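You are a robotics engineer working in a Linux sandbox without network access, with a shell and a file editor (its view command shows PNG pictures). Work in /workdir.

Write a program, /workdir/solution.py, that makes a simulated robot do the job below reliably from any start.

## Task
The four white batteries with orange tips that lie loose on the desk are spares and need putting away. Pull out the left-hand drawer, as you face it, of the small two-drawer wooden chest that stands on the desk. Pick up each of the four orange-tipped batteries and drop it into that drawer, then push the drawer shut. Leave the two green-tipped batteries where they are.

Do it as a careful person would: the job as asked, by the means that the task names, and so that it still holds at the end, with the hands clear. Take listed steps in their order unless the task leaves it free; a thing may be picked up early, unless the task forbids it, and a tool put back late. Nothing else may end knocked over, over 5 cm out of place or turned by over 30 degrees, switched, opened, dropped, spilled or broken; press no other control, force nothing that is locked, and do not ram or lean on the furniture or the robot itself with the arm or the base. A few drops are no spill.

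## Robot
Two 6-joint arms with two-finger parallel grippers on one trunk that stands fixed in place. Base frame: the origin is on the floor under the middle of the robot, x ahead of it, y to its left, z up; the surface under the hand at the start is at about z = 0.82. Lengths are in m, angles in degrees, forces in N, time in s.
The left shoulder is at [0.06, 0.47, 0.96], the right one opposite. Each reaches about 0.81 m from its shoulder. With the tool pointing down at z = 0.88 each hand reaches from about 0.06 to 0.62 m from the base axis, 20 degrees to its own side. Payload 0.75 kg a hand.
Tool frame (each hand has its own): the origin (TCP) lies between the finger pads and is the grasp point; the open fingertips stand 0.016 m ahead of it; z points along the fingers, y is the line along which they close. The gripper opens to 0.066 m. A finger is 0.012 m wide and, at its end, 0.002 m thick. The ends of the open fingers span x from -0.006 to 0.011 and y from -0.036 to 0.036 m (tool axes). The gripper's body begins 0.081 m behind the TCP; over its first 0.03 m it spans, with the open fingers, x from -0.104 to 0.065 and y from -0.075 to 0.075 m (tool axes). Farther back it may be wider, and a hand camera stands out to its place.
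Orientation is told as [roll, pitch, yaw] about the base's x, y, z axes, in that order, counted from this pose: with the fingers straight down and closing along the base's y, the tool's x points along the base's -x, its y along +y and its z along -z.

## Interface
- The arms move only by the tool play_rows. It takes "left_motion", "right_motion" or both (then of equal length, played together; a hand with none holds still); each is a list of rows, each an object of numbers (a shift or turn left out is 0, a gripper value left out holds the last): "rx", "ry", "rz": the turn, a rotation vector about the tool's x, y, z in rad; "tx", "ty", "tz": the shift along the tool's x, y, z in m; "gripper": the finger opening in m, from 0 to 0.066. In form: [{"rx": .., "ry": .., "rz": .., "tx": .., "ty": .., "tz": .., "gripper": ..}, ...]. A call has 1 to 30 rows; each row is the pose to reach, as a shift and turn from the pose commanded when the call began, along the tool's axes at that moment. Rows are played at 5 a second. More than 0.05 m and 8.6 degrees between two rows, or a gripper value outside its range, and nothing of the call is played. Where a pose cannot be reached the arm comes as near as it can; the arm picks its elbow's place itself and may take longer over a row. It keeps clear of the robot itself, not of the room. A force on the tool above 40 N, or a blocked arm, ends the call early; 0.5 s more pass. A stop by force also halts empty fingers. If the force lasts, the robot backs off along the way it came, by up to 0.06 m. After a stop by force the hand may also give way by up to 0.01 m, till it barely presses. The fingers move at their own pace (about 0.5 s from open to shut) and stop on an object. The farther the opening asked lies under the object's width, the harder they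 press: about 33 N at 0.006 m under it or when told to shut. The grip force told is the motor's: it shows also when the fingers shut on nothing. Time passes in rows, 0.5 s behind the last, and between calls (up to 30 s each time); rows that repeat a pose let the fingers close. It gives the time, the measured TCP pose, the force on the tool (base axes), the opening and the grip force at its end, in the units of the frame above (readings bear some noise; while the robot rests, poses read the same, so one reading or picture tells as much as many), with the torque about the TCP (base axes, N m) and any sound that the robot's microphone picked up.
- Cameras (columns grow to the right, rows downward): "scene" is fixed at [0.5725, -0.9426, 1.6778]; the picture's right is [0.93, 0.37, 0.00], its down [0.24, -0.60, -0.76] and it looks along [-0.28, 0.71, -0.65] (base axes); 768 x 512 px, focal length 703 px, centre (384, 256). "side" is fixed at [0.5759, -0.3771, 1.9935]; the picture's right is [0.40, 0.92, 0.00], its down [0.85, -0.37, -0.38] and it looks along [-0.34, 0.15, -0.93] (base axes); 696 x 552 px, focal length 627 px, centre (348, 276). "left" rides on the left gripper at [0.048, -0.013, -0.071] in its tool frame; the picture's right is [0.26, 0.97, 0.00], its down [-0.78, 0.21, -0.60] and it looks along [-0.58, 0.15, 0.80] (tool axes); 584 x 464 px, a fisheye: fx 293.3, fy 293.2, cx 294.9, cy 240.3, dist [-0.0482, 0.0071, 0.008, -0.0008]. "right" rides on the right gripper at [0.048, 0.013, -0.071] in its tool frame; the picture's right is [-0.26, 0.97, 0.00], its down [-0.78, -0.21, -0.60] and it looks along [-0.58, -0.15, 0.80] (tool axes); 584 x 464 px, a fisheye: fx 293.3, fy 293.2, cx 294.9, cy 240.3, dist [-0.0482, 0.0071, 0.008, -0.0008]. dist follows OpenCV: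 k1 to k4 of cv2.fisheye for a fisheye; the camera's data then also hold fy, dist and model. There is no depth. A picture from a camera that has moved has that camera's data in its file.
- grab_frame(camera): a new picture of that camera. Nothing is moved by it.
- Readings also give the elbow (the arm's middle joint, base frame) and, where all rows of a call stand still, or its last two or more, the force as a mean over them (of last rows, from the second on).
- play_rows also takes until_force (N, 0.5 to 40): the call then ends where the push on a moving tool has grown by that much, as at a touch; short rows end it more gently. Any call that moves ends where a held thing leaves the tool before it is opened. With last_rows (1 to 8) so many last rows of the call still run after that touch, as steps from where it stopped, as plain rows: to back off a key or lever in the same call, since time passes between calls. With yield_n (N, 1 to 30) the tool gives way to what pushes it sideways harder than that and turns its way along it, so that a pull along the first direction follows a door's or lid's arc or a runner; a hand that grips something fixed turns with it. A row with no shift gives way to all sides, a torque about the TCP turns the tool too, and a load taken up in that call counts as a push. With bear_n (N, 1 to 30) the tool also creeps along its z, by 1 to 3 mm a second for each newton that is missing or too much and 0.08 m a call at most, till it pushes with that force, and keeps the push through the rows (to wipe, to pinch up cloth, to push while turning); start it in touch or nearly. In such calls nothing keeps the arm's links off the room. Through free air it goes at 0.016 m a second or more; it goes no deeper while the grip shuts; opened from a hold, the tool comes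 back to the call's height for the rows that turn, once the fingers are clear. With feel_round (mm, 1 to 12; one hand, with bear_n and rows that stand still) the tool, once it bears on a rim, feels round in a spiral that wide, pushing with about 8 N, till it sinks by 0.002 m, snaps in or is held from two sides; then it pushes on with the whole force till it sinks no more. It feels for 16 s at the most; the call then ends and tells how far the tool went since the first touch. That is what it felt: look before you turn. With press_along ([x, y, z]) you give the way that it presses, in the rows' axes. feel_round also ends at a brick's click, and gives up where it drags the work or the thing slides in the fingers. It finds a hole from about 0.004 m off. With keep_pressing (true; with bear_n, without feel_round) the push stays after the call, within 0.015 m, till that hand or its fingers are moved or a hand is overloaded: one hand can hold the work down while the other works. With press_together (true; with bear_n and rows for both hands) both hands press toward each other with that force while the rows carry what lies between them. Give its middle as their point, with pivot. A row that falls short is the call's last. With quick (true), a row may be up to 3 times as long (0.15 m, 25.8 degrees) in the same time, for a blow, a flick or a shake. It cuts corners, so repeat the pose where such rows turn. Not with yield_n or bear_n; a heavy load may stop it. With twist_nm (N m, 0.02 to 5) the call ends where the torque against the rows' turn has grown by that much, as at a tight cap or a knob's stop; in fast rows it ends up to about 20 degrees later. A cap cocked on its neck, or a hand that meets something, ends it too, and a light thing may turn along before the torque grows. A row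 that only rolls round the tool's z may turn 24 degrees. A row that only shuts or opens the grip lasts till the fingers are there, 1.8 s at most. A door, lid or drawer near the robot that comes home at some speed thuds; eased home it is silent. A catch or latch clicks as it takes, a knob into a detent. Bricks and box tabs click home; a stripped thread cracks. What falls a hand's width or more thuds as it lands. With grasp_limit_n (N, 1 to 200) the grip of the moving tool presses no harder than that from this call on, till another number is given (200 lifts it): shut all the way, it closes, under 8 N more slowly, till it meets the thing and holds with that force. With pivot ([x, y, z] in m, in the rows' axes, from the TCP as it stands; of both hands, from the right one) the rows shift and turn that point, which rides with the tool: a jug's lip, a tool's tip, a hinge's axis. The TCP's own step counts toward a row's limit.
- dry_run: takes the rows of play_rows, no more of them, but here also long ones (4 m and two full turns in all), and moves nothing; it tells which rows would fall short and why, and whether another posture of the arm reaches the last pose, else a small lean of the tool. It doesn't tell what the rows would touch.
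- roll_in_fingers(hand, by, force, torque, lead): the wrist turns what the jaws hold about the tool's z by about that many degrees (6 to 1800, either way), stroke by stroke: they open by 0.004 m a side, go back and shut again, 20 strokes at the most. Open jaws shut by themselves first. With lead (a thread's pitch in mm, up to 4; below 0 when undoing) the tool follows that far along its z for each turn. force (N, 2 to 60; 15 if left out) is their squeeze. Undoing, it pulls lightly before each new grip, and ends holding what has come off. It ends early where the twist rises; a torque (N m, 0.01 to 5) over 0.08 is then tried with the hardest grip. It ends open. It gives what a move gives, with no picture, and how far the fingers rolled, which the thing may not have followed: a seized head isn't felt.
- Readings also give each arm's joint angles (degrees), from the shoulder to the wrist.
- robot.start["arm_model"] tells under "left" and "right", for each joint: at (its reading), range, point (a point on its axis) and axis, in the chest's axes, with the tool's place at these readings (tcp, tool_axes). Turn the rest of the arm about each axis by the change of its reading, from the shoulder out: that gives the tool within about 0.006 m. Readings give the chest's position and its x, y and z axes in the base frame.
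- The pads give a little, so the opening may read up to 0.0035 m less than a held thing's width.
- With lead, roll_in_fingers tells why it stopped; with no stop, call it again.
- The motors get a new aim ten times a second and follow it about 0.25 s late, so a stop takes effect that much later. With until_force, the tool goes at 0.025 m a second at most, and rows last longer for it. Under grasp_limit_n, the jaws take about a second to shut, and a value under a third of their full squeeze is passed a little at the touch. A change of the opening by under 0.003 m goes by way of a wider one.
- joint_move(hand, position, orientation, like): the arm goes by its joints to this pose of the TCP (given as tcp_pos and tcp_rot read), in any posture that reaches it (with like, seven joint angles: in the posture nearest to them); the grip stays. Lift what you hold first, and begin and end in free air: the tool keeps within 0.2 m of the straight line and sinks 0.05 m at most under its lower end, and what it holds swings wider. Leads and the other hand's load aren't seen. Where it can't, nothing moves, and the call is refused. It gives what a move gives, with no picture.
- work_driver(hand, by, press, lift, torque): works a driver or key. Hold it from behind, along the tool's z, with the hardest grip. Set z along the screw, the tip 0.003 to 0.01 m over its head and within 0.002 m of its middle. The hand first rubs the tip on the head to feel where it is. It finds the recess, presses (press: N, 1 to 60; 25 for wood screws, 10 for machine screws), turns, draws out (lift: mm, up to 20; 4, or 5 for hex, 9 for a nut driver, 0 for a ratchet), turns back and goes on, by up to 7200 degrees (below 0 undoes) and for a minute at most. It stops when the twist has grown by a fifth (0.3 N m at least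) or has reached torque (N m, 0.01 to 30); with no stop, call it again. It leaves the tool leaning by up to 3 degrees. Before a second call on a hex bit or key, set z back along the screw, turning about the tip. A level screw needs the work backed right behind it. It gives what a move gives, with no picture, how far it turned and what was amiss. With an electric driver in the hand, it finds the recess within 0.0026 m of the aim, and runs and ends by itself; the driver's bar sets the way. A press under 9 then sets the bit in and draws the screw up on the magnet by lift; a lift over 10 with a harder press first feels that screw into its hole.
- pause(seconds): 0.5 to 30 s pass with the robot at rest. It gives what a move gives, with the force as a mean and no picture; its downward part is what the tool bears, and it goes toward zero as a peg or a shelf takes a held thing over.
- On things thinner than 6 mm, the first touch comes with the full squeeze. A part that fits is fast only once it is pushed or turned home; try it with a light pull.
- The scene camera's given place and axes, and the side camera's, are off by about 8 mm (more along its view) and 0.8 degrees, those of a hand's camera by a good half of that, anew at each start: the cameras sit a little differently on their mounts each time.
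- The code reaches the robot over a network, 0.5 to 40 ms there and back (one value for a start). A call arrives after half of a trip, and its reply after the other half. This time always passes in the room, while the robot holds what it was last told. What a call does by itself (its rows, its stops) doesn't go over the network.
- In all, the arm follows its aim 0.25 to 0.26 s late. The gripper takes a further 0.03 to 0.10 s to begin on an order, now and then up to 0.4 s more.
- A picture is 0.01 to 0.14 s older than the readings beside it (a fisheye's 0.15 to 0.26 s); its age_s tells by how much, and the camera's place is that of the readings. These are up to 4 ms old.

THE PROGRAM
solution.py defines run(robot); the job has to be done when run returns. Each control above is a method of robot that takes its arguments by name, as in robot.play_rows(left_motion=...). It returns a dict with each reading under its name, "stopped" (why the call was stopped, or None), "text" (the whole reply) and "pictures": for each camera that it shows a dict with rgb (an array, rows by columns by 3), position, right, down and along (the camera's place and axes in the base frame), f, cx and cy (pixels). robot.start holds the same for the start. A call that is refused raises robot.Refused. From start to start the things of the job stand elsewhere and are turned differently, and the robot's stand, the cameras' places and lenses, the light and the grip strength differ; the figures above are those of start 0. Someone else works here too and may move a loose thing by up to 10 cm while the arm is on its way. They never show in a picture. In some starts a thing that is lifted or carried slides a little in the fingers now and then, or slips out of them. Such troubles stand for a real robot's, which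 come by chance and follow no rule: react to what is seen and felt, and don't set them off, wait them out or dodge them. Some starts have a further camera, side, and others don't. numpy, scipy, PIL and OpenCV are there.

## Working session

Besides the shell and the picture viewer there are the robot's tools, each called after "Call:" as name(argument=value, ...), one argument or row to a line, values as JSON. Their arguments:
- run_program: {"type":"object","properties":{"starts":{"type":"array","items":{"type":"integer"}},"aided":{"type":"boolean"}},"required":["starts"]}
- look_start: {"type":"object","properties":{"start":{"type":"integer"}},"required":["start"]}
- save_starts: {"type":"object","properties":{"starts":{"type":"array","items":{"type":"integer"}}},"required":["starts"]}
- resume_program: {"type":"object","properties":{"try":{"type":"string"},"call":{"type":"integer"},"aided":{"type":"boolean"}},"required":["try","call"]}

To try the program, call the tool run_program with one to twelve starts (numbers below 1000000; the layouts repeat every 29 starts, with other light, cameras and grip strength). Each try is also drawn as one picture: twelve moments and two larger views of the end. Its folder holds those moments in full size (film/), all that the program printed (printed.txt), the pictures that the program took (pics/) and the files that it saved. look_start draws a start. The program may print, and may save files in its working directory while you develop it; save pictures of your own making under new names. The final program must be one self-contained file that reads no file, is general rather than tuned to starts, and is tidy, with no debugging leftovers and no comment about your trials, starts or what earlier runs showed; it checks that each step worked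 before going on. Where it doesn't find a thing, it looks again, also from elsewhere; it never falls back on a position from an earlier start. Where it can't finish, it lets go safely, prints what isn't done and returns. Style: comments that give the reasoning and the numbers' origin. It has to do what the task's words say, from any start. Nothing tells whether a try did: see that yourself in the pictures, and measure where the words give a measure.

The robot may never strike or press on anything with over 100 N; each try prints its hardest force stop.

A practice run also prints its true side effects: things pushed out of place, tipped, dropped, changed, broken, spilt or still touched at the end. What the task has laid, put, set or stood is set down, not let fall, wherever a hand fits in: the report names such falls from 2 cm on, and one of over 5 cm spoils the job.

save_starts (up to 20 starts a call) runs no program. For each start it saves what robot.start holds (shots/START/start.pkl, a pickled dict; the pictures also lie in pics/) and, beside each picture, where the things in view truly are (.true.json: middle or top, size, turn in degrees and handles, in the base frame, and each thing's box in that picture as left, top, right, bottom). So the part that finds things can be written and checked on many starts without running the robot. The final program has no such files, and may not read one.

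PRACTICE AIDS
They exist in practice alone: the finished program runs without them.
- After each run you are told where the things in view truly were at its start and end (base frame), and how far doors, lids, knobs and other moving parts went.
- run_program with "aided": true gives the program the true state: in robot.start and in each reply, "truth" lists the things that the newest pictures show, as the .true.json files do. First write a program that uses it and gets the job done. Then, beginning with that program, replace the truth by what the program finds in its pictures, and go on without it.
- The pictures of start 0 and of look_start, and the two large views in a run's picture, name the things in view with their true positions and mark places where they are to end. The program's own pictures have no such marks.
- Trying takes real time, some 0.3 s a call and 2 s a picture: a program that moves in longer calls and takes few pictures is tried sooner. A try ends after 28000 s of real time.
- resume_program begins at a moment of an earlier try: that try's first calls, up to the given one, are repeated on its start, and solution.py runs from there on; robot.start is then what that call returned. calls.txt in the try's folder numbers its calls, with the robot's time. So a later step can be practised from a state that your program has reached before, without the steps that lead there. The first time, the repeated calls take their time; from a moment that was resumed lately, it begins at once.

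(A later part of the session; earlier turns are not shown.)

Call:
run_program(
  starts=[1,2,6,7,11,14,24,28],
  aided=true,
)

```text
start 1: the program ran to its end; ended at 57 s after 43 calls; force stops 0; side effects: none; picture: runs/008_start1/film.png
truly, at the start (base frame, m): battery drawer middle [0.588, -0.123, 0.887], slid to 0.0 (shut 0.0, open 0.165); orange-tipped rechargeable cell middle [0.294, 0.165, 0.827], turned -46.0 degrees; orange-tipped rechargeable cell middle [0.384, 0.311, 0.827], turned 11.0 degrees; orange-tipped rechargeable cell middle [0.269, 0.031, 0.827], turned -146.0 degrees; orange-tipped rechargeable cell middle [0.303, 0.315, 0.827], turned 146.0 degrees; instant print middle [0.525, -0.378, 0.981], turned -86.0 degrees; headphone plug middle [0.5, 0.232, 0.826], turned -90.0 degrees; headphone cord middle [0.546, 0.127, 0.823]; microphone head middle [0.686, -0.586, 1.114], turned to 0.0 degrees (shut 0.0, open 45.0); green-tipped rechargeable cell middle [0.513, 0.318, 0.827], turned -102.0 degrees; green-tipped rechargeable cell middle [0.504, 0.358, 0.827], turned -82.0 degrees; ribbed chrome microphone middle [0.686, -0.586, 1.019], turned -78.0 degrees; test tone button middle [0.645, -0.624, 0.921], slid to -0.0 (shut 0.0, open 0.002); speaker mute button middle [0.645, -0.646, 0.921], slid to -0.0 (shut 0.0, open 0.002); instant print middle [0.615, -0.38, 0.981], turned -92.0 degrees; guitar pick middle [0.579, 0.284, 0.821], turned -60.0 degrees
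truly, at the end (base frame, m): battery drawer middle [0.424, -0.123, 0.887], slid to 0.1635 (shut 0.0, open 0.165); orange-tipped rechargeable cell middle [0.294, 0.165, 0.827], turned -46.0 degrees; chest drawer top [0.468, -0.123, 0.856], turned -90.0 degrees; orange-tipped rechargeable cell middle [0.384, 0.311, 0.827], turned 11.0 degrees; orange-tipped rechargeable cell middle [0.269, 0.031, 0.827], turned -146.0 degrees; orange-tipped rechargeable cell middle [0.303, 0.315, 0.827], turned 146.0 degrees; instant print middle [0.525, -0.378, 0.981], turned -86.0 degrees; orange cassette middle [0.495, 0.46, 0.825], turned -85.0 degrees; instant print middle [0.615, -0.38, 0.981], turned -92.0 degrees; green-tipped rechargeable cell middle [0.504, 0.358, 0.827], turned -82.0 degrees; yellow lead plug middle [0.518, 0.58, 0.826], turned -90.0 degrees; instant print middle [0.618, -0.322, 0.981], turned -88.0 degrees; green-tipped rechargeable cell middle [0.513, 0.318, 0.827], turned -102.0 degrees; microphone head middle [0.686, -0.586, 1.114], turned to 0.0 degrees (shut 0.0, open 45.0); red lead plug middle [0.508, 0.66, 0.826], turned -90.0 degrees; adapter drawer middle [0.588, -0.308, 0.887], slid to 0.0 (shut 0.0, open 0.165)
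truly, parts that move: battery drawer slides from 0 (shut) to 165 (open) mm: 0 at the start, 0 to 163.5 on the way, 163.5 at the end; microphone head turns from 0 (shut) to 45 (open) degrees: 0 at the start, 0 to 0 on the way, 0 at the end; test tone button slides from 0 (shut) to 2 (open) mm: -0 at the start, -0 to -0 on the way, -0 at the end; speaker mute button slides from 0 (shut) to 2 (open) mm: -0 at the start, -0 to -0 on the way, -0 at the end; adapter drawer slides from 0 (shut) to 165 (open) mm: 0 at the start, 0 to 0 on the way, 0 at the end; metronome start key slides from 0 (shut) to 2 (open) mm: -0 at the start, -0 to -0 on the way, -0 at the end; input three button slides from 0 (shut) to 2 (open) mm: -0 at the start, -0 to -0 on the way, -0 at the end
, -49.6, -0.2] F [5.4, 7.4, -0.2] w 0.0659 J [56.5, 24.2, 0.0, 102.7, -67.2, 43.6, 104.5] stop stopped in row 5 (right hand): the force on the tool changed by as much as was asked; the commanded pose now lies on the row's line, as far along as the tool got
     err [-9.8  0.7  2.4 -0.4 -0.2 -0.2]
 t 32.3 right [0.4416, -0.1221, 0.8993] [-0.3, -49.7, 0.2] F [3.1, 2.4, -0.2] w 0.0215 J [56.7, 24.2, 0.0, 102.8, -67.4, 43.7, 104.5] stop None
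     err [-0.6  0.2 -0.1  0.1  0.   0.3]
 t 36.3 right [0.2778, -0.1232, 0.8973] [-1.8, -50.5, 1.2] F [4.8, 12.9, -1.0] w 0.0215 J [79.7, 15.8, 0.0, 118.0, -63.9, 58.0, 121.4] stop None
     err [ 4.2 -1.1 -2.   0.8 -0.8  0.3]
 t 37.9 right [0.2748, -0.1241, 0.8957] [-2.0, -50.1, 1.4] F [2.4, 12.5, -4.7] w 0.0655 J [80.0, 15.8, 0.0, 118.3, -63.4, 57.9, 121.4] stop None
     err [-3.  -0.9 -1.6 -0.4 -0.1  0.1]
 t 38.8 right [0.237, -0.1258, 0.9262] [-2.4, -50.2, 1.9] F [1.6, 2.2, -6.6] w 0.0655 J [86.1, 11.0, 0.0, 118.1, -58.3, 64.4, 118.7] stop None
     err [ 0.5 -1.7 -1.6  0.1 -0.   0.3]
 t 40.4 right [0.2295, -0.1241, 1.0478] [-0.4, -20.1, 0.2] F [-1.7, -1.8, -7.7] w 0.0655 J [73.8, 0.5, 0.0, 94.1, -19.6, 80.5, 76.1] stop None
     err [-2.5 -1.1 -2.2  0.1 -0.3  0.1]
 t 41.9 right [0.3767, -0.1217, 1.0403] [1.4, 0.1, -0.1] F [-14.7, -14.5, -9.3] w 0.0655 J [47.3, 22.2, 0.0, 63.1, 1.0, 93.7, 47.4] stop None
     err [-0.3  1.3 10.3 -0.1  1.4 -0.1]
 t 45.3 right [0.3787, -0.1232, 1.0234] [0.2, -0.6, 89.4] F [3.3, 4.5, 7.8] w 0.0655 J [47.2, 22.6, 0.0, 65.8, 0.6, 91.4, -42.2] stop None
     err [ 1.7 -0.2  3.4 -0.2  0.6 -0.6]
 t 48.7 right [0.3777, -0.1233, 1.0168] [0.1, 0.1, -179.7] F [3.2, 2.3, 5.2] w 0.0655 J [47.5, 22.6, 0.0, 66.9, -0.2, 90.5, -132.8] stop None
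     err [ 0.7 -0.3 -3.2  0.1 -0.1  0.3]
 t 49.7 right [0.3763, -0.1223, 0.9791] [-0.2, 0.4, -179.5] F [3.0, 3.1, 6.2] w 0.0655 J [47.8, 22.7, 0.0, 74.0, -0.2, 82.9, -132.7] stop None
     err [-0.7  0.7  4.1  0.4  0.2  0.5]
 t 50.7 right [0.3751, -0.1246, 1.0222] [0.6, -0.5, -179.7] F [-12.5, -14.1, -6.6] w 0.0655 J [47.6, 22.6, 0.0, 65.9, 0.0, 92.2, -132.7] stop None
     err [-1.9 -1.6 -7.8 -0.5 -0.6  0.3]
 t 54.0 right [0.3324, -0.294, 1.0785] [0.9, 0.2, 90.1] F [10.7, 8.1, 5.5] w 0.0655 J [32.7, -6.0, 0.0, 93.5, 0.3, 93.4, -57.5] stop None
     err [ 4.8  3.3 -2.6 -0.7  0.1 -0.1]
 t 57.4 right [0.2762, -0.4716, 1.1372] [0.7, 0.4, 0.3] F [1.1, 1.5, -9.0] w 0.0655 J [-1.2, -24.7, 0.0, 99.3, 0.8, 105.9, -1.3] stop None
     err [-3.8 -1.6 -2.8 -0.4  0.7  0.3]

start 2: the program ran to its end; ended at 56 s after 43 calls; force stops 0; side effects: none; picture: runs/008_start2/film.png
truly, at the start (base frame, m): battery drawer middle [0.638, -0.123, 0.887], slid to 0.0 (shut 0.0, open 0.165); orange-tipped rechargeable cell middle [0.462, 0.191, 0.827], turned -174.0 degrees; orange-tipped rechargeable cell middle [0.424, 0.25, 0.827], turned 109.0 degrees; orange-tipped rechargeable cell middle [0.319, 0.057, 0.827], turned 70.0 degrees; orange-tipped rechargeable cell middle [0.372, 0.169, 0.827], turned -170.0 degrees; instant print middle [0.575, -0.378, 0.981], turned -86.0 degrees; headphone plug middle [0.55, 0.232, 0.826], turned -90.0 degrees
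truly, at the end (base frame, m): battery drawer middle [0.477, -0.123, 0.887], slid to 0.1613 (shut 0.0, open 0.165); orange-tipped rechargeable cell middle [0.462, 0.191, 0.827], turned -174.0 degrees; chest drawer top [0.52, -0.123, 0.856], turned -90.0 degrees; orange-tipped rechargeable cell middle [0.424, 0.25, 0.827], turned 109.0 degrees; orange-tipped rechargeable cell middle [0.319, 0.057, 0.827], turned 70.0 degrees; orange-tipped rechargeable cell middle [0.372, 0.169, 0.827], turned -170.0 degrees; instant print middle [0.575, -0.378, 0.981], turned -86.0 degrees; orange cassette middle [0.545, 0.46, 0.825], turned -85.0 degrees; green-tipped rechargeable cell middle [0.554, 0.358, 0.827], turned -82.0 degrees; instant print middle [0.665, -0.38, 0.981], turned -92.0 degrees; yellow lead plug middle [0.568, 0.58, 0.826], turned -90.0 degrees; green-tipped rechargeable cell middle [0.563, 0.318, 0.827], turned -102.0 degrees; instant print middle [0.668, -0.322, 0.981], turned -88.0 degrees
truly, parts that move: battery drawer slides from 0 (shut) to 165 (open) mm: 0 at the start, 0 to 161.3 on the way, 161.3 at the end; adapter drawer slides from 0 (shut) to 165 (open) mm: 0 at the start, 0 to 0 on the way, 0 at the end
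49.7, -0.5] F [6.3, 7.9, -0.1] w 0.066 J [50.9, 29.1, 0.0, 94.1, -64.9, 40.6, 97.0] stop stopped in row 5 (right hand): the force on the tool changed by as much as was asked; the commanded pose now lies on the row's line, as far along as the tool got
     err [-6.5  2.5  2.4 -0.3  0.2 -0.2]
 t 31.9 right [0.4957, -0.1228, 0.8986] [-0.2, -49.5, 0.1] F [1.3, 3.5, 0.2] w 0.0214 J [50.8, 29.1, 0.0, 94.2, -64.6, 40.8, 96.4] stop None
     err [ 0.2 -2.3 -0.8 -0.2 -0.4  0.2]
 t 35.9 right [0.3329, -0.124, 0.8969] [-0.7, -50.0, 0.4] F [8.0, 13.3, 0.2] w 0.0214 J [71.0, 17.5, 0.0, 115.1, -66.9, 52.2, 117.2] stop None
     err [ 5.2 -1.2 -1.7  0.5 -0.3  0.1]
 t 37.4 right [0.3292, -0.1244, 0.8952] [-0.9, -49.7, 0.5] F [3.7, 6.0, -5.5] w 0.0655 J [71.4, 17.4, 0.0, 115.5, -66.6, 52.2, 117.4] stop None
     err [-3.7 -0.4 -1.7 -0.3 -0.1  0. ]
 t 38.3 right [0.2911, -0.1236, 0.9268] [-0.5, -50.0, 0.2] F [4.6, 15.1, -5.8] w 0.0655 J [77.4, 12.0, 0.0, 116.3, -61.6, 58.3, 115.1] stop None
     err [ 0.2  0.8 -0.5  0.3  0.2 -0.1]
 t 39.8 right [0.2816, -0.1247, 1.0494] [-0.4, -20.1, 0.6] F [-2.0, -3.7, -7.6] w 0.0655 J [66.2, 3.7, 0.0, 89.8, -18.7, 78.9, 68.0] stop None
     err [-0.4 -1.7 -0.6  0.1 -0.2  0.5]
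 t 41.1 right [0.4241, -0.1248, 1.0398] [1.0, -0.2, -0.3] F [-16.9, -15.9, -10.1] w 0.0655 J [43.2, 30.4, 0.0, 49.7, 0.6, 99.0, 43.6] stop None
     err [-2.9 -1.8  9.8  0.2  1.  -0.3]
 t 44.4 right [0.4289, -0.1225, 1.0245] [0.3, -0.3, 89.7] F [3.9, 3.6, 6.6] w 0.0655 J [43.1, 32.0, 0.0, 50.0, 0.4, 98.0, -46.6] stop None
     err [ 1.9  0.5  4.5 -0.3  0.3 -0.3]
 t 47.8 right [0.4282, -0.1223, 1.0135] [0.3, -0.5, 179.8] F [9.9, 8.5, 8.3] w 0.0655 J [43.3, 32.1, 0.0, 52.0, 0.1, 96.4, -136.5] stop None
     err [ 1.2  0.7 -6.5 -0.5 -0.3 -0.2]
 t 48.5 right [0.4275, -0.1213, 0.9655] [0.8, -0.7, -179.9] F [16.1, 14.8, 3.9] w 0.0655 J [43.5, 32.3, 0.0, 60.9, -0.1, 87.8, -136.7] stop None
     err [ 0.5  1.7 -9.5 -0.7 -0.8  0.1]
 t 49.4 right [0.4251, -0.124, 1.0191] [0.5, -0.4, -179.6] F [-0.3, -0.9, -8.5] w 0.0655 J [43.5, 31.4, 0.0, 52.1, -0.1, 97.1, -136.9] stop None
     err [ -1.9  -1.  -10.9  -0.4  -0.5   0.4]
 t 52.7 right [0.3536, -0.2974, 1.089] [-1.1, -1.0, 90.9] F [13.0, 8.7, 6.4] w 0.0655 J [30.2, -4.3, 0.0, 89.5, 0.3, 93.4, -60.7] stop None
     err [ 1.  -0.4  9.5  1.3  1.3  0.7]
 t 56.0 right [0.2782, -0.4734, 1.1417] [0.9, -0.1, 0.2] F [11.1, 1.4, 6.0] w 0.0655 J [-1.8, -24.5, 0.0, 98.3, 1.0, 106.1, -1.7] stop None
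     err [-1.8 -3.4  1.7  0.1  0.9  0.2]

start 6: the program ran to its end; ended at 57 s after 43 calls; force stops 0; side effects: none; picture: runs/008_start6/film.png
truly, at the start (base frame, m): battery drawer middle [0.588, -0.173, 0.887], slid to 0.0 (shut 0.0, open 0.165); orange-tipped rechargeable cell middle [0.258, -0.026, 0.827], turned 76.0 degrees; orange-tipped rechargeable cell middle [0.282, 0.246, 0.827], turned 13.0 degrees; orange-tipped rechargeable cell middle [0.425, -0.015, 0.827], turned 151.0 degrees; orange-tipped rechargeable cell middle [0.221, 0.123, 0.827], turned 99.0 degrees; instant print middle [0.525, -0.428, 0.981], turned -86.0 degrees; headphone plug middle [0.5, 0.182, 0.826], turned -90.0 degrees; headphone cord middle [0.546, 0.077, 0.823]; microfibre cloth middle [0.592, -0.192, 0.984], its own corners [[0.484, -0.09, 0.984], [0.489, -0.295, 0.984], [0.695, -0.29, 0.985], [0.69, -0.086, 0.985]], 100% lying open; microphone head middle [0.686, -0.636, 1.114], turned to 0.0 degrees (shut 0.0, open 45.0); input two button middle [0.645, -0.662, 0.939], slid to -0.0 (shut 0.0, open 0.002); input three button middle [0.645, -0.681, 0.939], slid to -0.0 (shut 0.0, open 0.002); input one button middle [0.645, -0.643, 0.939], slid to -0.0 (shut 0.0, open 0.002)
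truly, at the end (base frame, m): battery drawer middle [0.429, -0.173, 0.887], slid to 0.159 (shut 0.0, open 0.165); orange-tipped rechargeable cell middle [0.258, -0.026, 0.827], turned 76.0 degrees; chest drawer top [0.472, -0.173, 0.856], turned -90.0 degrees; orange-tipped rechargeable cell middle [0.282, 0.246, 0.827], turned 13.0 degrees; orange-tipped rechargeable cell middle [0.425, -0.015, 0.827], turned 151.0 degrees; orange-tipped rechargeable cell middle [0.221, 0.123, 0.827], turned 99.0 degrees; instant print middle [0.525, -0.428, 0.981], turned -86.0 degrees; instant print middle [0.615, -0.43, 0.981], turned -92.0 degrees; orange cassette middle [0.495, 0.41, 0.825], turned -85.0 degrees; instant print middle [0.618, -0.372, 0.981], turned -88.0 degrees; yellow lead plug middle [0.518, 0.53, 0.826], turned -90.0 degrees; red lead plug middle [0.508, 0.61, 0.826], turned -90.0 degrees; adapter drawer middle [0.588, -0.358, 0.887], slid to 0.0 (shut 0.0, open 0.165); green-tipped rechargeable cell middle [0.504, 0.308, 0.827], turned -82.0 degrees; green-tipped rechargeable cell middle [0.513, 0.268, 0.827], turned -102.0 degrees; tape record key middle [0.513, 0.729, 0.868], slid to -0.0 (shut 0.0, open 0.002)
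truly, parts that move: battery drawer slides from 0 (shut) to 165 (open) mm: 0 at the start, 0 to 159.5 on the way, 159 at the end; microphone head turns from 0 (shut) to 45 (open) degrees: 0 at the start, 0 to 0 on the way, 0 at the end; input two button slides from 0 (shut) to 2 (open) mm: -0 at the start, -0 to -0 on the way, -0 at the end; input three button slides from 0 (shut) to 2 (open) mm: -0 at the start, -0 to -0 on the way, -0 at the end; input one button slides from 0 (shut) to 2 (open) mm: -0 at the start, -0 to -0 on the way, -0 at the end; metronome start key slides from 0 (shut) to 2 (open) mm: -0 at the start, -0 to -0 on the way, -0 at the end; adapter drawer slides from 0 (shut) to 165 (open) mm: 0 at the start, 0 to 0 on the way, 0 at the end; tape record key slides from 0 (shut) to 2 (open) mm: -0 at the start, -0 to -0 on the way, -0 at the end
4.2, 3.2] w 0.0661 J [55.4, 12.6, 0.0, 116.3, -69.9, 42.1, 106.8] stop None
     err [-2.  -4.  -3.9 -0.2 -0.3 -0. ]
 t 29.9 right [0.4517, -0.1747, 0.8944] [-0.3, -50.1, 0.5] F [-12.1, -11.2, 4.0] w 0.0661 J [51.0, 19.5, 0.0, 112.4, -75.3, 37.9, 109.7] stop None
     err [-0.3 -1.7 -2.6  0.1  0.1  0.4]
 t 31.6 right [0.4528, -0.1742, 0.8938] [0.3, -50.0, -0.3] F [-10.6, -10.0, 4.9] w 0.0189 J [50.9, 19.6, 0.0, 112.2, -75.2, 37.8, 110.0] stop None
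     err [ 1.1  0.5 -0.6 -0.1 -0.  -0.5]
 t 35.6 right [0.2929, -0.1739, 0.8937] [0.0, -50.9, -0.1] F [6.2, 9.1, 1.5] w 0.0189 J [75.3, 9.7, 0.0, 129.2, -70.3, 52.8, 126.9] stop None
     err [ 8.1  0.3 -0.1  0.9 -0.2  0.1]
 t 37.7 right [0.2924, -0.1736, 0.8939] [0.1, -50.9, -0.1] F [0.1, -2.0, 0.1] w 0.0661 J [75.4, 9.7, 0.0, 129.2, -70.3, 52.9, 127.0] stop None
     err [-0.5  0.3  0.2  0.   0.1  0. ]
 t 38.6 right [0.2498, -0.1749, 0.9191] [-1.6, -50.2, 1.6] F [0.9, 4.5, -7.8] w 0.0661 J [83.0, 4.3, 0.0, 129.4, -62.2, 59.6, 122.3] stop None
     err [-4.3 -1.3 -6.9 -0.7 -0.4  0.9]
 t 40.2 right [0.2286, -0.1767, 1.0461] [-0.5, -20.2, 0.4] F [-1.0, -0.5, -8.5] w 0.0661 J [71.3, -8.8, 0.0, 104.9, -19.6, 78.2, 74.0] stop None
     err [-3.4 -3.7 -3.9  0.2 -0.4  0.3]
 t 41.5 right [0.3762, -0.1736, 1.039] [1.4, 0.1, -0.3] F [-13.0, -11.3, -8.1] w 0.0661 J [42.6, 14.0, 0.0, 75.5, 1.1, 89.6, 42.9] stop None
     err [-0.8 -0.6  9.  -0.1  1.4 -0.3]
 t 44.9 right [0.3811, -0.1703, 1.0259] [-0.2, -0.5, 89.7] F [0.8, 0.7, 4.5] w 0.0661 J [42.9, 15.5, 0.0, 75.9, 0.2, 88.1, -46.8] stop None
     err [ 4.1  2.7  5.9  0.2  0.5 -0.3]
 t 48.3 right [0.3777, -0.1734, 1.0139] [0.6, -0.7, -180.0] F [3.9, 2.6, 2.8] w 0.0661 J [43.0, 15.7, 0.0, 78.0, 0.0, 87.2, -137.1] stop None
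     err [ 0.7 -0.4 -6.1 -0.7 -0.6  0. ]
 t 49.0 right [0.377, -0.1722, 0.9791] [-0.2, 0.3, -179.9] F [5.7, 4.0, 5.3] w 0.0661 J [43.3, 15.7, 0.0, 84.7, -0.1, 79.2, -136.9] stop None
     err [0.  0.8 4.1 0.3 0.2 0.1]
 t 49.9 right [0.3759, -0.1731, 1.016] [0.9, -0.8, -179.9] F [-4.9, -3.9, -8.3] w 0.0661 J [43.3, 15.7, 0.0, 77.6, -0.1, 87.9, -136.9] stop None
     err [ -1.1  -0.1 -14.   -0.8  -0.9   0.1]
 t 53.2 right [0.3303, -0.3215, 1.0831] [0.1, -0.4, 90.8] F [10.8, 7.8, 4.7] w 0.0661 J [28.6, -9.6, 0.0, 96.4, 0.4, 93.2, -62.3] stop None
     err [2.3 0.  5.1 0.3 0.8 0.7]
 t 56.5 right [0.2765, -0.4711, 1.1361] [0.4, 0.7, 0.1] F [1.2, 1.1, -9.5] w 0.0661 J [-0.7, -24.6, 0.0, 99.5, 0.5, 105.8, -0.7] stop None
     err [-3.5 -1.1 -3.9 -0.7  0.4  0.1]

start 7: the program ran to its end; ended at 55 s after 43 calls; force stops 0; side effects: none; picture: runs/008_start7/film.png
truly, at the start (base frame, m): battery drawer middle [0.588, -0.073, 0.887], slid to 0.0 (shut 0.0, open 0.165); orange-tipped rechargeable cell middle [0.228, 0.073, 0.827], turned -75.0 degrees; orange-tipped rechargeable cell middle [0.391, 0.139, 0.827], turned 114.0 degrees; orange-tipped rechargeable cell middle [0.368, 0.09, 0.827], turned -94.0 degrees; orange-tipped rechargeable cell middle [0.324, 0.226, 0.827], turned 180.0 degrees; microfibre cloth middle [0.592, -0.092, 0.984], its own corners [[0.484, 0.01, 0.984], [0.489, -0.194, 0.984], [0.695, -0.19, 0.985], [0.69, 0.014, 0.985]], 100% lying open; instant print middle [0.525, -0.328, 0.981], turned -86.0 degrees; headphone plug middle [0.5, 0.282, 0.826], turned -90.0 degrees; headphone cord middle [0.546, 0.177, 0.823]; green-tipped rechargeable cell middle [0.513, 0.368, 0.827], turned -102.0 degrees; instant print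 middle [0.618, -0.272, 0.981], turned -88.0 degrees; green-tipped rechargeable cell middle [0.504, 0.408, 0.827], turned -82.0 degrees; adapter drawer middle [0.588, -0.258, 0.887], slid to 0.0 (shut 0.0, open 0.165); instant print middle [0.615, -0.33, 0.981], turned -92.0 degrees
truly, at the end (base frame, m): battery drawer middle [0.426, -0.073, 0.887], slid to 0.1622 (shut 0.0, open 0.165); orange-tipped rechargeable cell middle [0.228, 0.073, 0.827], turned -75.0 degrees; chest drawer top [0.469, -0.073, 0.856], turned -90.0 degrees; orange-tipped rechargeable cell middle [0.391, 0.139, 0.827], turned 114.0 degrees; orange-tipped rechargeable cell middle [0.368, 0.09, 0.827], turned -94.0 degrees; orange-tipped rechargeable cell middle [0.324, 0.226, 0.827], turned 180.0 degrees; instant print middle [0.525, -0.328, 0.981], turned -86.0 degrees; orange cassette middle [0.495, 0.51, 0.825], turned -85.0 degrees; green-tipped rechargeable cell middle [0.504, 0.408, 0.827], turned -82.0 degrees; instant print middle [0.615, -0.33, 0.981], turned -92.0 degrees; green-tipped rechargeable cell middle [0.513, 0.368, 0.827], turned -102.0 degrees; microphone head middle [0.686, -0.535, 1.114], turned to 0.0 degrees (shut 0.0, open 45.0); headphone plug middle [0.5, 0.282, 0.826], turned -90.0 degrees; instant print middle [0.618, -0.272, 0.981], turned -88.0 degrees; ribbed chrome microphone middle [0.686, -0.536, 1.019], turned -78.0 degrees; metronome start key middle [0.61, 0.471, 0.847], slid to -0.0 (shut 0.0, open 0.002)
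truly, parts that move: battery drawer slides from 0 (shut) to 165 (open) mm: 0 at the start, 0 to 162.2 on the way, 162.2 at the end; adapter drawer slides from 0 (shut) to 165 (open) mm: 0 at the start, 0 to 0 on the way, 0 at the end; metronome start key slides from 0 (shut) to 2 (open) mm: -0 at the start, -0 to -0 on the way, -0 at the end; tempo knob turns from 0 (shut) to 270 (open) degrees: 68 at the start, 68 to 68 on the way, 68 at the end; microphone head turns from 0 (shut) to 45 (open) degrees: 0 at the start, 0 to 0 on the way, 0 at the end; input three button slides from 0 (shut) to 2 (open) mm: -0 at the start, -0 to -0 on the way, -0 at the end; input four button slides from 0 (shut) to 2 (open) mm: -0 at the start, -0 to -0 on the way, -0 at the end; test tone button slides from 0 (shut) to 2 (open) mm: -0 at the start, -0 to -0 on the way, -0 at the end
.1, -11.9, 2.3] w 0.0659 J [62.7, 26.1, 0.0, 94.2, -60.4, 51.5, 99.3] stop None
     err [-1.3 -3.5 -3.2 -0.3 -0.5 -0.2]
 t 28.8 right [0.4521, -0.0732, 0.897] [-0.2, -49.6, 0.1] F [-7.9, -11.9, 3.3] w 0.0659 J [58.8, 31.8, 0.0, 89.8, -62.0, 47.6, 98.7] stop None
     err [ 0.1 -0.2  0.  -0.4 -0.1  0. ]
 t 30.5 right [0.45, -0.0672, 0.8973] [0.3, -49.7, 0.9] F [-6.6, -5.3, 1.5] w 0.019 J [59.2, 31.9, 0.0, 89.7, -62.2, 46.8, 98.5] stop None
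     err [-2.1  6.   0.3  0.1  1.3  1. ]
 t 34.5 right [0.2933, -0.0666, 0.8984] [0.0, -51.3, 0.7] F [5.1, 10.9, 4.7] w 0.019 J [79.1, 23.7, 0.0, 105.0, -62.9, 59.1, 116.9] stop None
     err [11.3  0.6  1.1  1.6 -0.5 -0.3]
 t 36.2 right [0.2888, -0.0697, 0.8939] [-0.4, -50.3, 0.4] F [2.1, 6.4, 0.5] w 0.0658 J [79.4, 23.6, 0.0, 105.5, -61.7, 59.2, 117.0] stop None
     err [-4.5 -3.1 -4.5 -1.  -0.7 -0.5]
 t 37.1 right [0.2503, -0.0706, 0.9167] [-1.8, -50.2, 1.7] F [2.6, 12.2, -4.9] w 0.0658 J [84.8, 20.3, 0.0, 105.7, -57.8, 64.8, 115.4] stop None
     err [-0.2 -0.9 -9.3 -0.1 -0.5  0.6]
 t 38.7 right [0.2314, -0.0725, 1.0468] [-0.7, -20.0, 0.5] F [-0.2, 1.5, -6.7] w 0.0658 J [75.5, 10.4, 0.0, 81.5, -19.5, 83.9, 76.5] stop None
     err [-0.6  0.5 -3.2  0.  -0.5  0.4]
 t 40.0 right [0.3747, -0.0776, 1.0453] [1.9, -0.2, -0.2] F [-13.8, -17.2, -8.6] w 0.0658 J [50.9, 30.2, 0.0, 49.1, 1.1, 99.1, 51.2] stop None
     err [-2.3 -4.6 15.3  0.2  1.9 -0.2]
 t 43.4 right [0.379, -0.072, 1.0223] [0.1, -0.3, 89.5] F [-1.9, -3.1, 2.2] w 0.0658 J [51.2, 32.8, 0.0, 49.2, 0.2, 97.9, -38.3] stop None
     err [ 2.   1.   2.3 -0.1  0.3 -0.5]
 t 46.8 right [0.3773, -0.0723, 1.0135] [0.5, -0.5, -180.0] F [7.9, 9.1, 6.2] w 0.0658 J [51.4, 32.9, 0.0, 50.6, 0.0, 97.1, -128.7] stop None
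     err [ 0.3  0.7 -6.5 -0.5 -0.5  0. ]
 t 47.5 right [0.3768, -0.0719, 0.9687] [0.8, -0.6, -179.6] F [11.9, 14.2, 2.8] w 0.0658 J [51.5, 32.7, 0.0, 59.5, -0.1, 88.7, -129.0] stop None
     err [-0.2  1.1 -6.3 -0.6 -0.8  0.4]
 t 48.7 right [0.3757, -0.073, 1.0218] [0.8, -0.3, -179.8] F [1.7, 2.1, -5.8] w 0.0658 J [51.6, 32.9, 0.0, 49.0, -0.3, 98.9, -128.7] stop None
     err [-1.3  0.  -8.2 -0.3 -0.8  0.2]
 t 52.1 right [0.3301, -0.2727, 1.086] [-0.3, -1.2, 90.4] F [10.9, 9.2, 5.6] w 0.0658 J [35.7, -5.2, 0.0, 91.0, 0.8, 93.3, -54.8] stop None
     err [ 2.3 -1.2  5.1  0.4  1.6  0.3]
 t 55.4 right [0.2763, -0.4724, 1.1367] [0.9, 0.2, 0.2] F [4.6, 1.7, -5.0] w 0.0658 J [-1.5, -24.9, 0.0, 99.6, 0.9, 105.5, -1.5] stop None
     err [-3.7 -2.4 -3.3 -0.2  0.9  0.2]

start 11: the program ran to its end; ended at 55 s after 43 calls; force stops 0; side effects: none; picture: runs/008_start11/film.png
truly, at the start (base frame, m): battery drawer middle [0.588, -0.173, 0.887], slid to 0.0 (shut 0.0, open 0.165); orange-tipped rechargeable cell middle [0.245, 0.007, 0.827], turned -90.0 degrees; orange-tipped rechargeable cell middle [0.354, 0.242, 0.827], turned 126.0 degrees; orange-tipped rechargeable cell middle [0.406, -0.021, 0.827], turned -180.0 degrees; orange-tipped rechargeable cell middle [0.342, 0.032, 0.827], turned -100.0 degrees; microfibre cloth middle [0.592, -0.192, 0.984], its own corners [[0.484, -0.09, 0.984], [0.489, -0.295, 0.984], [0.695, -0.29, 0.985], [0.69, -0.086, 0.985]], 100% lying open; instant print middle [0.525, -0.428, 0.981], turned -86.0 degrees; headphone plug middle [0.5, 0.182, 0.826], turned -90.0 degrees; instant print middle [0.618, -0.372, 0.981], turned -88.0 degrees; headphone cord middle [0.546, 0.077, 0.823]; adapter drawer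 middle [0.588, -0.358, 0.887], slid to 0.0 (shut 0.0, open 0.165); instant print middle [0.615, -0.43, 0.981], turned -92.0 degrees; green-tipped rechargeable cell middle [0.513, 0.268, 0.827], turned -102.0 degrees; green-tipped rechargeable cell middle [0.504, 0.308, 0.827], turned -82.0 degrees; instant print middle [0.705, -0.314, 0.981], turned -93.0 degrees
truly, at the end (base frame, m): battery drawer middle [0.424, -0.173, 0.887], slid to 0.1634 (shut 0.0, open 0.165); orange-tipped rechargeable cell middle [0.245, 0.007, 0.827], turned -90.0 degrees; chest drawer top [0.468, -0.173, 0.856], turned -90.0 degrees; orange-tipped rechargeable cell middle [0.354, 0.242, 0.827], turned 126.0 degrees; orange-tipped rechargeable cell middle [0.406, -0.021, 0.827], turned -180.0 degrees; orange-tipped rechargeable cell middle [0.342, 0.032, 0.827], turned -100.0 degrees; instant print middle [0.525, -0.428, 0.981], turned -86.0 degrees; instant print middle [0.615, -0.43, 0.981], turned -92.0 degrees; orange cassette middle [0.495, 0.41, 0.825], turned -85.0 degrees; instant print middle [0.618, -0.372, 0.981], turned -88.0 degrees; yellow lead plug middle [0.518, 0.53, 0.826], turned -90.0 degrees; red lead plug middle [0.508, 0.61, 0.826], turned -90.0 degrees; green-tipped rechargeable cell middle [0.504, 0.308, 0.827], turned -82.0 degrees; adapter drawer middle [0.588, -0.358, 0.887], slid to 0.0 (shut 0.0, open 0.165); green-tipped rechargeable cell middle [0.513, 0.268, 0.827], turned -102.0 degrees; microphone head middle [0.686, -0.636, 1.114], turned to 0.0 degrees (shut 0.0, open 45.0)
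truly, parts that move: battery drawer slides from 0 (shut) to 165 (open) mm: 0 at the start, 0 to 163.5 on the way, 163.4 at the end; adapter drawer slides from 0 (shut) to 165 (open) mm: 0 at the start, 0 to 0 on the way, 0 at the end; tape record key slides from 0 (shut) to 2 (open) mm: -0 at the start, -0 to -0 on the way, -0 at the end; microphone slide switch slides from 0 (shut) to 8 (open) mm: -0 at the start, -0 to -0 on the way, -0 at the end; metronome start key slides from 0 (shut) to 2 (open) mm: -0 at the start, -0 to -0 on the way, -0 at the end; microphone head turns from 0 (shut) to 45 (open) degrees: 0 at the start, 0 to 0 on the way, 0 at the end
 -49.6, -0.7] F [3.5, 5.4, -0.2] w 0.066 J [52.0, 18.9, 0.0, 112.3, -73.2, 38.9, 109.0] stop stopped in row 5 (right hand): the force on the tool changed by as much as was asked; the commanded pose now lies on the row's line, as far along as the tool got
     err [-6.2  1.2  0.6 -0.4 -0.2 -0.5]
 t 30.6 right [0.4455, -0.1725, 0.8973] [0.0, -49.6, -0.2] F [2.0, 0.1, -0.3] w 0.0212 J [51.9, 18.8, 0.0, 112.5, -73.3, 38.7, 108.7] stop None
     err [-0.3 -0.7 -0.3 -0.  -0.   0.3]
 t 34.6 right [0.2805, -0.1724, 0.896] [-0.8, -50.0, 0.3] F [5.7, 13.5, -0.8] w 0.0209 J [77.3, 9.0, 0.0, 128.8, -67.3, 54.3, 125.4] stop None
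     err [ 3.   0.1 -1.3  0.4 -0.5  0.1]
 t 36.1 right [0.2793, -0.1748, 0.8953] [-0.9, -50.1, 0.3] F [2.5, 7.1, -6.7] w 0.0658 J [77.5, 8.8, 0.0, 129.4, -67.5, 54.3, 125.9] stop None
     err [-1.2 -2.4 -0.7  0.1 -0.1 -0. ]
 t 37.0 right [0.2411, -0.1771, 0.928] [-1.3, -50.2, 0.7] F [1.1, 3.8, -7.0] w 0.0658 J [84.7, 2.8, 0.0, 129.3, -60.4, 61.8, 121.8] stop None
     err [ 0.1 -2.3  0.6  0.1 -0.1  0.2]
 t 38.5 right [0.2291, -0.1714, 1.0461] [-0.3, -20.1, 0.7] F [-0.6, -0.7, -8.2] w 0.0658 J [71.4, -8.0, 0.0, 104.1, -19.4, 78.1, 73.8] stop None
     err [-2.9  1.6 -3.9  0.1 -0.1  0.6]
 t 39.8 right [0.3771, -0.1765, 1.0355] [1.1, -0.1, -0.1] F [-11.3, -10.1, -7.0] w 0.0658 J [42.4, 13.8, 0.0, 76.6, 0.8, 88.9, 42.4] stop None
     err [ 0.1 -3.5  5.5  0.1  1.1 -0.1]
 t 43.2 right [0.3793, -0.1716, 1.0244] [0.3, -0.2, 89.1] F [-0.4, -1.4, 3.3] w 0.0658 J [42.9, 15.5, 0.0, 76.2, 0.4, 88.4, -46.3] stop None
     err [ 2.3  1.4  4.4 -0.3  0.2 -0.9]
 t 46.5 right [0.3777, -0.1718, 1.0148] [0.3, -0.4, -179.8] F [9.2, 8.2, 5.0] w 0.0658 J [43.2, 15.6, 0.0, 78.0, 0.0, 86.9, -137.1] stop None
     err [ 0.7  1.2 -5.2 -0.4 -0.3  0.2]
 t 47.2 right [0.3767, -0.1728, 0.9795] [-0.1, 0.2, -179.7] F [6.5, 4.8, 3.7] w 0.0658 J [43.3, 15.6, 0.0, 84.6, -0.1, 79.5, -137.1] stop None
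     err [-0.3  0.2  4.5  0.2  0.1  0.3]
 t 48.1 right [0.3754, -0.1735, 1.0146] [0.9, -0.8, -179.7] F [-1.2, -3.1, -8.6] w 0.0658 J [43.3, 15.5, 0.0, 78.0, -0.2, 87.6, -137.0] stop None
     err [ -1.6  -0.5 -15.4  -0.8  -0.9   0.3]
 t 51.5 right [0.3301, -0.3201, 1.0847] [0.0, -0.6, 90.9] F [10.0, 6.8, 5.2] w 0.0658 J [28.7, -9.7, 0.0, 96.1, 0.5, 93.3, -62.2] stop None
     err [2.4 1.6 7.4 0.4 1.1 0.7]
 t 54.8 right [0.2742, -0.4724, 1.1367] [0.5, 0.4, -0.2] F [0.1, 1.2, -8.1] w 0.0658 J [-1.1, -25.1, 0.0, 99.8, 0.5, 105.9, -0.8] stop None
     err [-5.8 -2.4 -3.3 -0.4  0.5 -0.2]

start 14: the program ran to its end; ended at 57 s after 43 calls; force stops 0; side effects: none; picture: runs/008_start14/film.png
truly, at the start (base frame, m): battery drawer middle [0.588, -0.173, 0.887], slid to 0.0 (shut 0.0, open 0.165); orange-tipped rechargeable cell middle [0.421, 0.052, 0.827], turned -57.0 degrees; orange-tipped rechargeable cell middle [0.274, 0.102, 0.827], turned -43.0 degrees; orange-tipped rechargeable cell middle [0.32, -0.043, 0.827], turned -134.0 degrees; orange-tipped rechargeable cell middle [0.22, 0.28, 0.827], turned -4.0 degrees; instant print middle [0.525, -0.428, 0.981], turned -86.0 degrees; headphone plug middle [0.5, 0.182, 0.826], turned -90.0 degrees; headphone cord middle [0.546, 0.077, 0.823]; microfibre cloth middle [0.592, -0.192, 0.984], its own corners [[0.484, -0.09, 0.984], [0.489, -0.295, 0.984], [0.695, -0.29, 0.985], [0.69, -0.086, 0.985]], 100% lying open; microphone head middle [0.686, -0.636, 1.114], turned to 0.0 degrees (shut 0.0, open 45.0); green-tipped rechargeable cell middle [0.513, 0.268, 0.827], turned -102.0 degrees
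truly, at the end (base frame, m): battery drawer middle [0.427, -0.173, 0.887], slid to 0.1612 (shut 0.0, open 0.165); orange-tipped rechargeable cell middle [0.421, 0.052, 0.827], turned -57.0 degrees; chest drawer top [0.47, -0.173, 0.856], turned -90.0 degrees; orange-tipped rechargeable cell middle [0.274, 0.102, 0.827], turned -43.0 degrees; orange-tipped rechargeable cell middle [0.32, -0.043, 0.827], turned -134.0 degrees; orange-tipped rechargeable cell middle [0.22, 0.28, 0.827], turned -4.0 degrees; instant print middle [0.525, -0.428, 0.981], turned -86.0 degrees; instant print middle [0.615, -0.43, 0.981], turned -92.0 degrees; orange cassette middle [0.495, 0.41, 0.825], turned -85.0 degrees; instant print middle [0.618, -0.372, 0.981], turned -88.0 degrees; yellow lead plug middle [0.518, 0.53, 0.826], turned -90.0 degrees; red lead plug middle [0.508, 0.61, 0.826], turned -90.0 degrees; adapter drawer middle [0.588, -0.358, 0.887], slid to 0.0 (shut 0.0, open 0.165); green-tipped rechargeable cell middle [0.504, 0.308, 0.827], turned -82.0 degrees; tape record key middle [0.513, 0.729, 0.868], slid to -0.0 (shut 0.0, open 0.002); green-tipped rechargeable cell middle [0.513, 0.268, 0.827], turned -102.0 degrees
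truly, parts that move: battery drawer slides from 0 (shut) to 165 (open) mm: 0 at the start, 0 to 161.2 on the way, 161.2 at the end; microphone head turns from 0 (shut) to 45 (open) degrees: 0 at the start, 0 to 0 on the way, 0 at the end; tape record key slides from 0 (shut) to 2 (open) mm: -0 at the start, -0 to -0 on the way, -0 at the end; metronome start key slides from 0 (shut) to 2 (open) mm: -0 at the start, -0 to -0 on the way, -0 at the end; adapter drawer slides from 0 (shut) to 165 (open) mm: 0 at the start, 0 to 0 on the way, 0 at the end
, -8.9, 1.3] w 0.0659 J [55.1, 13.1, 0.0, 116.0, -69.4, 42.1, 105.6] stop None
     err [-0.5 -4.3 -6.2 -0.6 -0.5  0.5]
 t 30.1 right [0.4504, -0.1727, 0.8969] [-0.1, -50.1, 0.1] F [-9.3, -10.1, 3.7] w 0.0659 J [51.4, 19.3, 0.0, 112.1, -74.5, 38.5, 109.3] stop None
     err [-1.6  0.3 -0.1  0.1 -0.   0.1]
 t 31.8 right [0.4498, -0.1681, 0.8965] [0.4, -49.9, 0.3] F [-9.0, -6.2, 1.0] w 0.0194 J [51.6, 19.5, 0.0, 111.7, -74.4, 38.0, 109.1] stop None
     err [-0.6  4.6 -0.4 -0.2  0.7  0.4]
 t 35.8 right [0.291, -0.1677, 0.8972] [0.0, -51.0, 0.2] F [6.0, 8.8, 1.9] w 0.0191 J [75.9, 9.9, 0.0, 128.0, -69.5, 53.4, 125.8] stop None
     err [ 9.2  0.4  0.7  1.1 -0.5 -0.3]
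 t 38.3 right [0.2907, -0.1675, 0.8974] [0.4, -51.1, -0.2] F [0.5, 0.6, 0.8] w 0.0659 J [76.0, 9.8, 0.0, 128.0, -69.6, 53.5, 126.2] stop None
     err [-0.3  0.2  0.2  0.1  0.1 -0.2]
 t 39.2 right [0.249, -0.1714, 0.9209] [-1.5, -50.7, 1.2] F [1.4, 4.9, -7.0] w 0.0659 J [83.5, 5.0, 0.0, 128.5, -62.2, 60.5, 122.7] stop None
     err [-3.4 -3.9 -8.6 -0.4 -0.9  0.5]
 t 40.8 right [0.2305, -0.176, 1.0471] [-0.2, -19.9, 0.5] F [-0.1, 0.3, -8.3] w 0.0659 J [70.7, -8.8, 0.0, 104.6, -19.1, 78.0, 73.2] stop None
     err [-1.5 -3.  -2.9 -0.1 -0.   0.5]
 t 42.1 right [0.3773, -0.1735, 1.0402] [1.4, 0.0, -0.5] F [-12.1, -10.6, -7.7] w 0.0659 J [42.6, 14.1, 0.0, 75.2, 1.0, 89.8, 43.1] stop None
     err [ 0.3 -0.5 10.2  0.   1.4 -0.5]
 t 45.4 right [0.3788, -0.1705, 1.0228] [0.1, -0.3, 89.5] F [-0.6, -1.2, 3.0] w 0.0659 J [43.1, 15.4, 0.0, 76.6, 0.2, 87.9, -46.4] stop None
     err [ 1.8  2.5  2.8 -0.1  0.3 -0.5]
 t 48.8 right [0.3767, -0.1726, 1.0135] [0.4, -0.5, -179.7] F [5.2, 5.3, 3.5] w 0.0659 J [43.2, 15.4, 0.0, 78.4, 0.0, 86.8, -137.2] stop None
     err [-0.3  0.4 -6.5 -0.5 -0.4  0.3]
 t 49.5 right [0.3764, -0.1731, 0.9818] [-0.2, 0.2, -179.6] F [2.1, 2.5, 4.7] w 0.0659 J [43.2, 15.4, 0.0, 84.6, 0.0, 79.7, -137.3] stop None
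     err [-0.6 -0.1  6.8  0.2  0.2  0.4]
 t 50.5 right [0.3761, -0.1738, 1.0165] [0.7, -0.8, -179.8] F [-5.2, -3.9, -6.5] w 0.0659 J [43.1, 15.4, 0.0, 77.8, 0.0, 87.8, -137.1] stop None
     err [ -0.9  -0.8 -13.5  -0.8  -0.7   0.2]
 t 53.8 right [0.3298, -0.319, 1.0816] [0.1, -0.3, 90.4] F [11.7, 7.3, 5.2] w 0.0659 J [29.0, -9.4, 0.0, 96.4, 0.2, 93.0, -61.4] stop None
     err [1.7 2.9 3.3 0.3 0.7 0.3]
 t 57.1 right [0.2764, -0.4731, 1.1361] [0.5, 0.6, 0.1] F [1.2, 0.5, -7.6] w 0.0659 J [-1.2, -24.7, 0.0, 99.6, 0.5, 105.8, -1.3] stop None
     err [-3.6 -3.1 -3.9 -0.6  0.5  0.1]

start 24: the program crashed; ended at 10 s after 13 calls; force stops 0; side effects: none; picture: runs/008_start24/film.png
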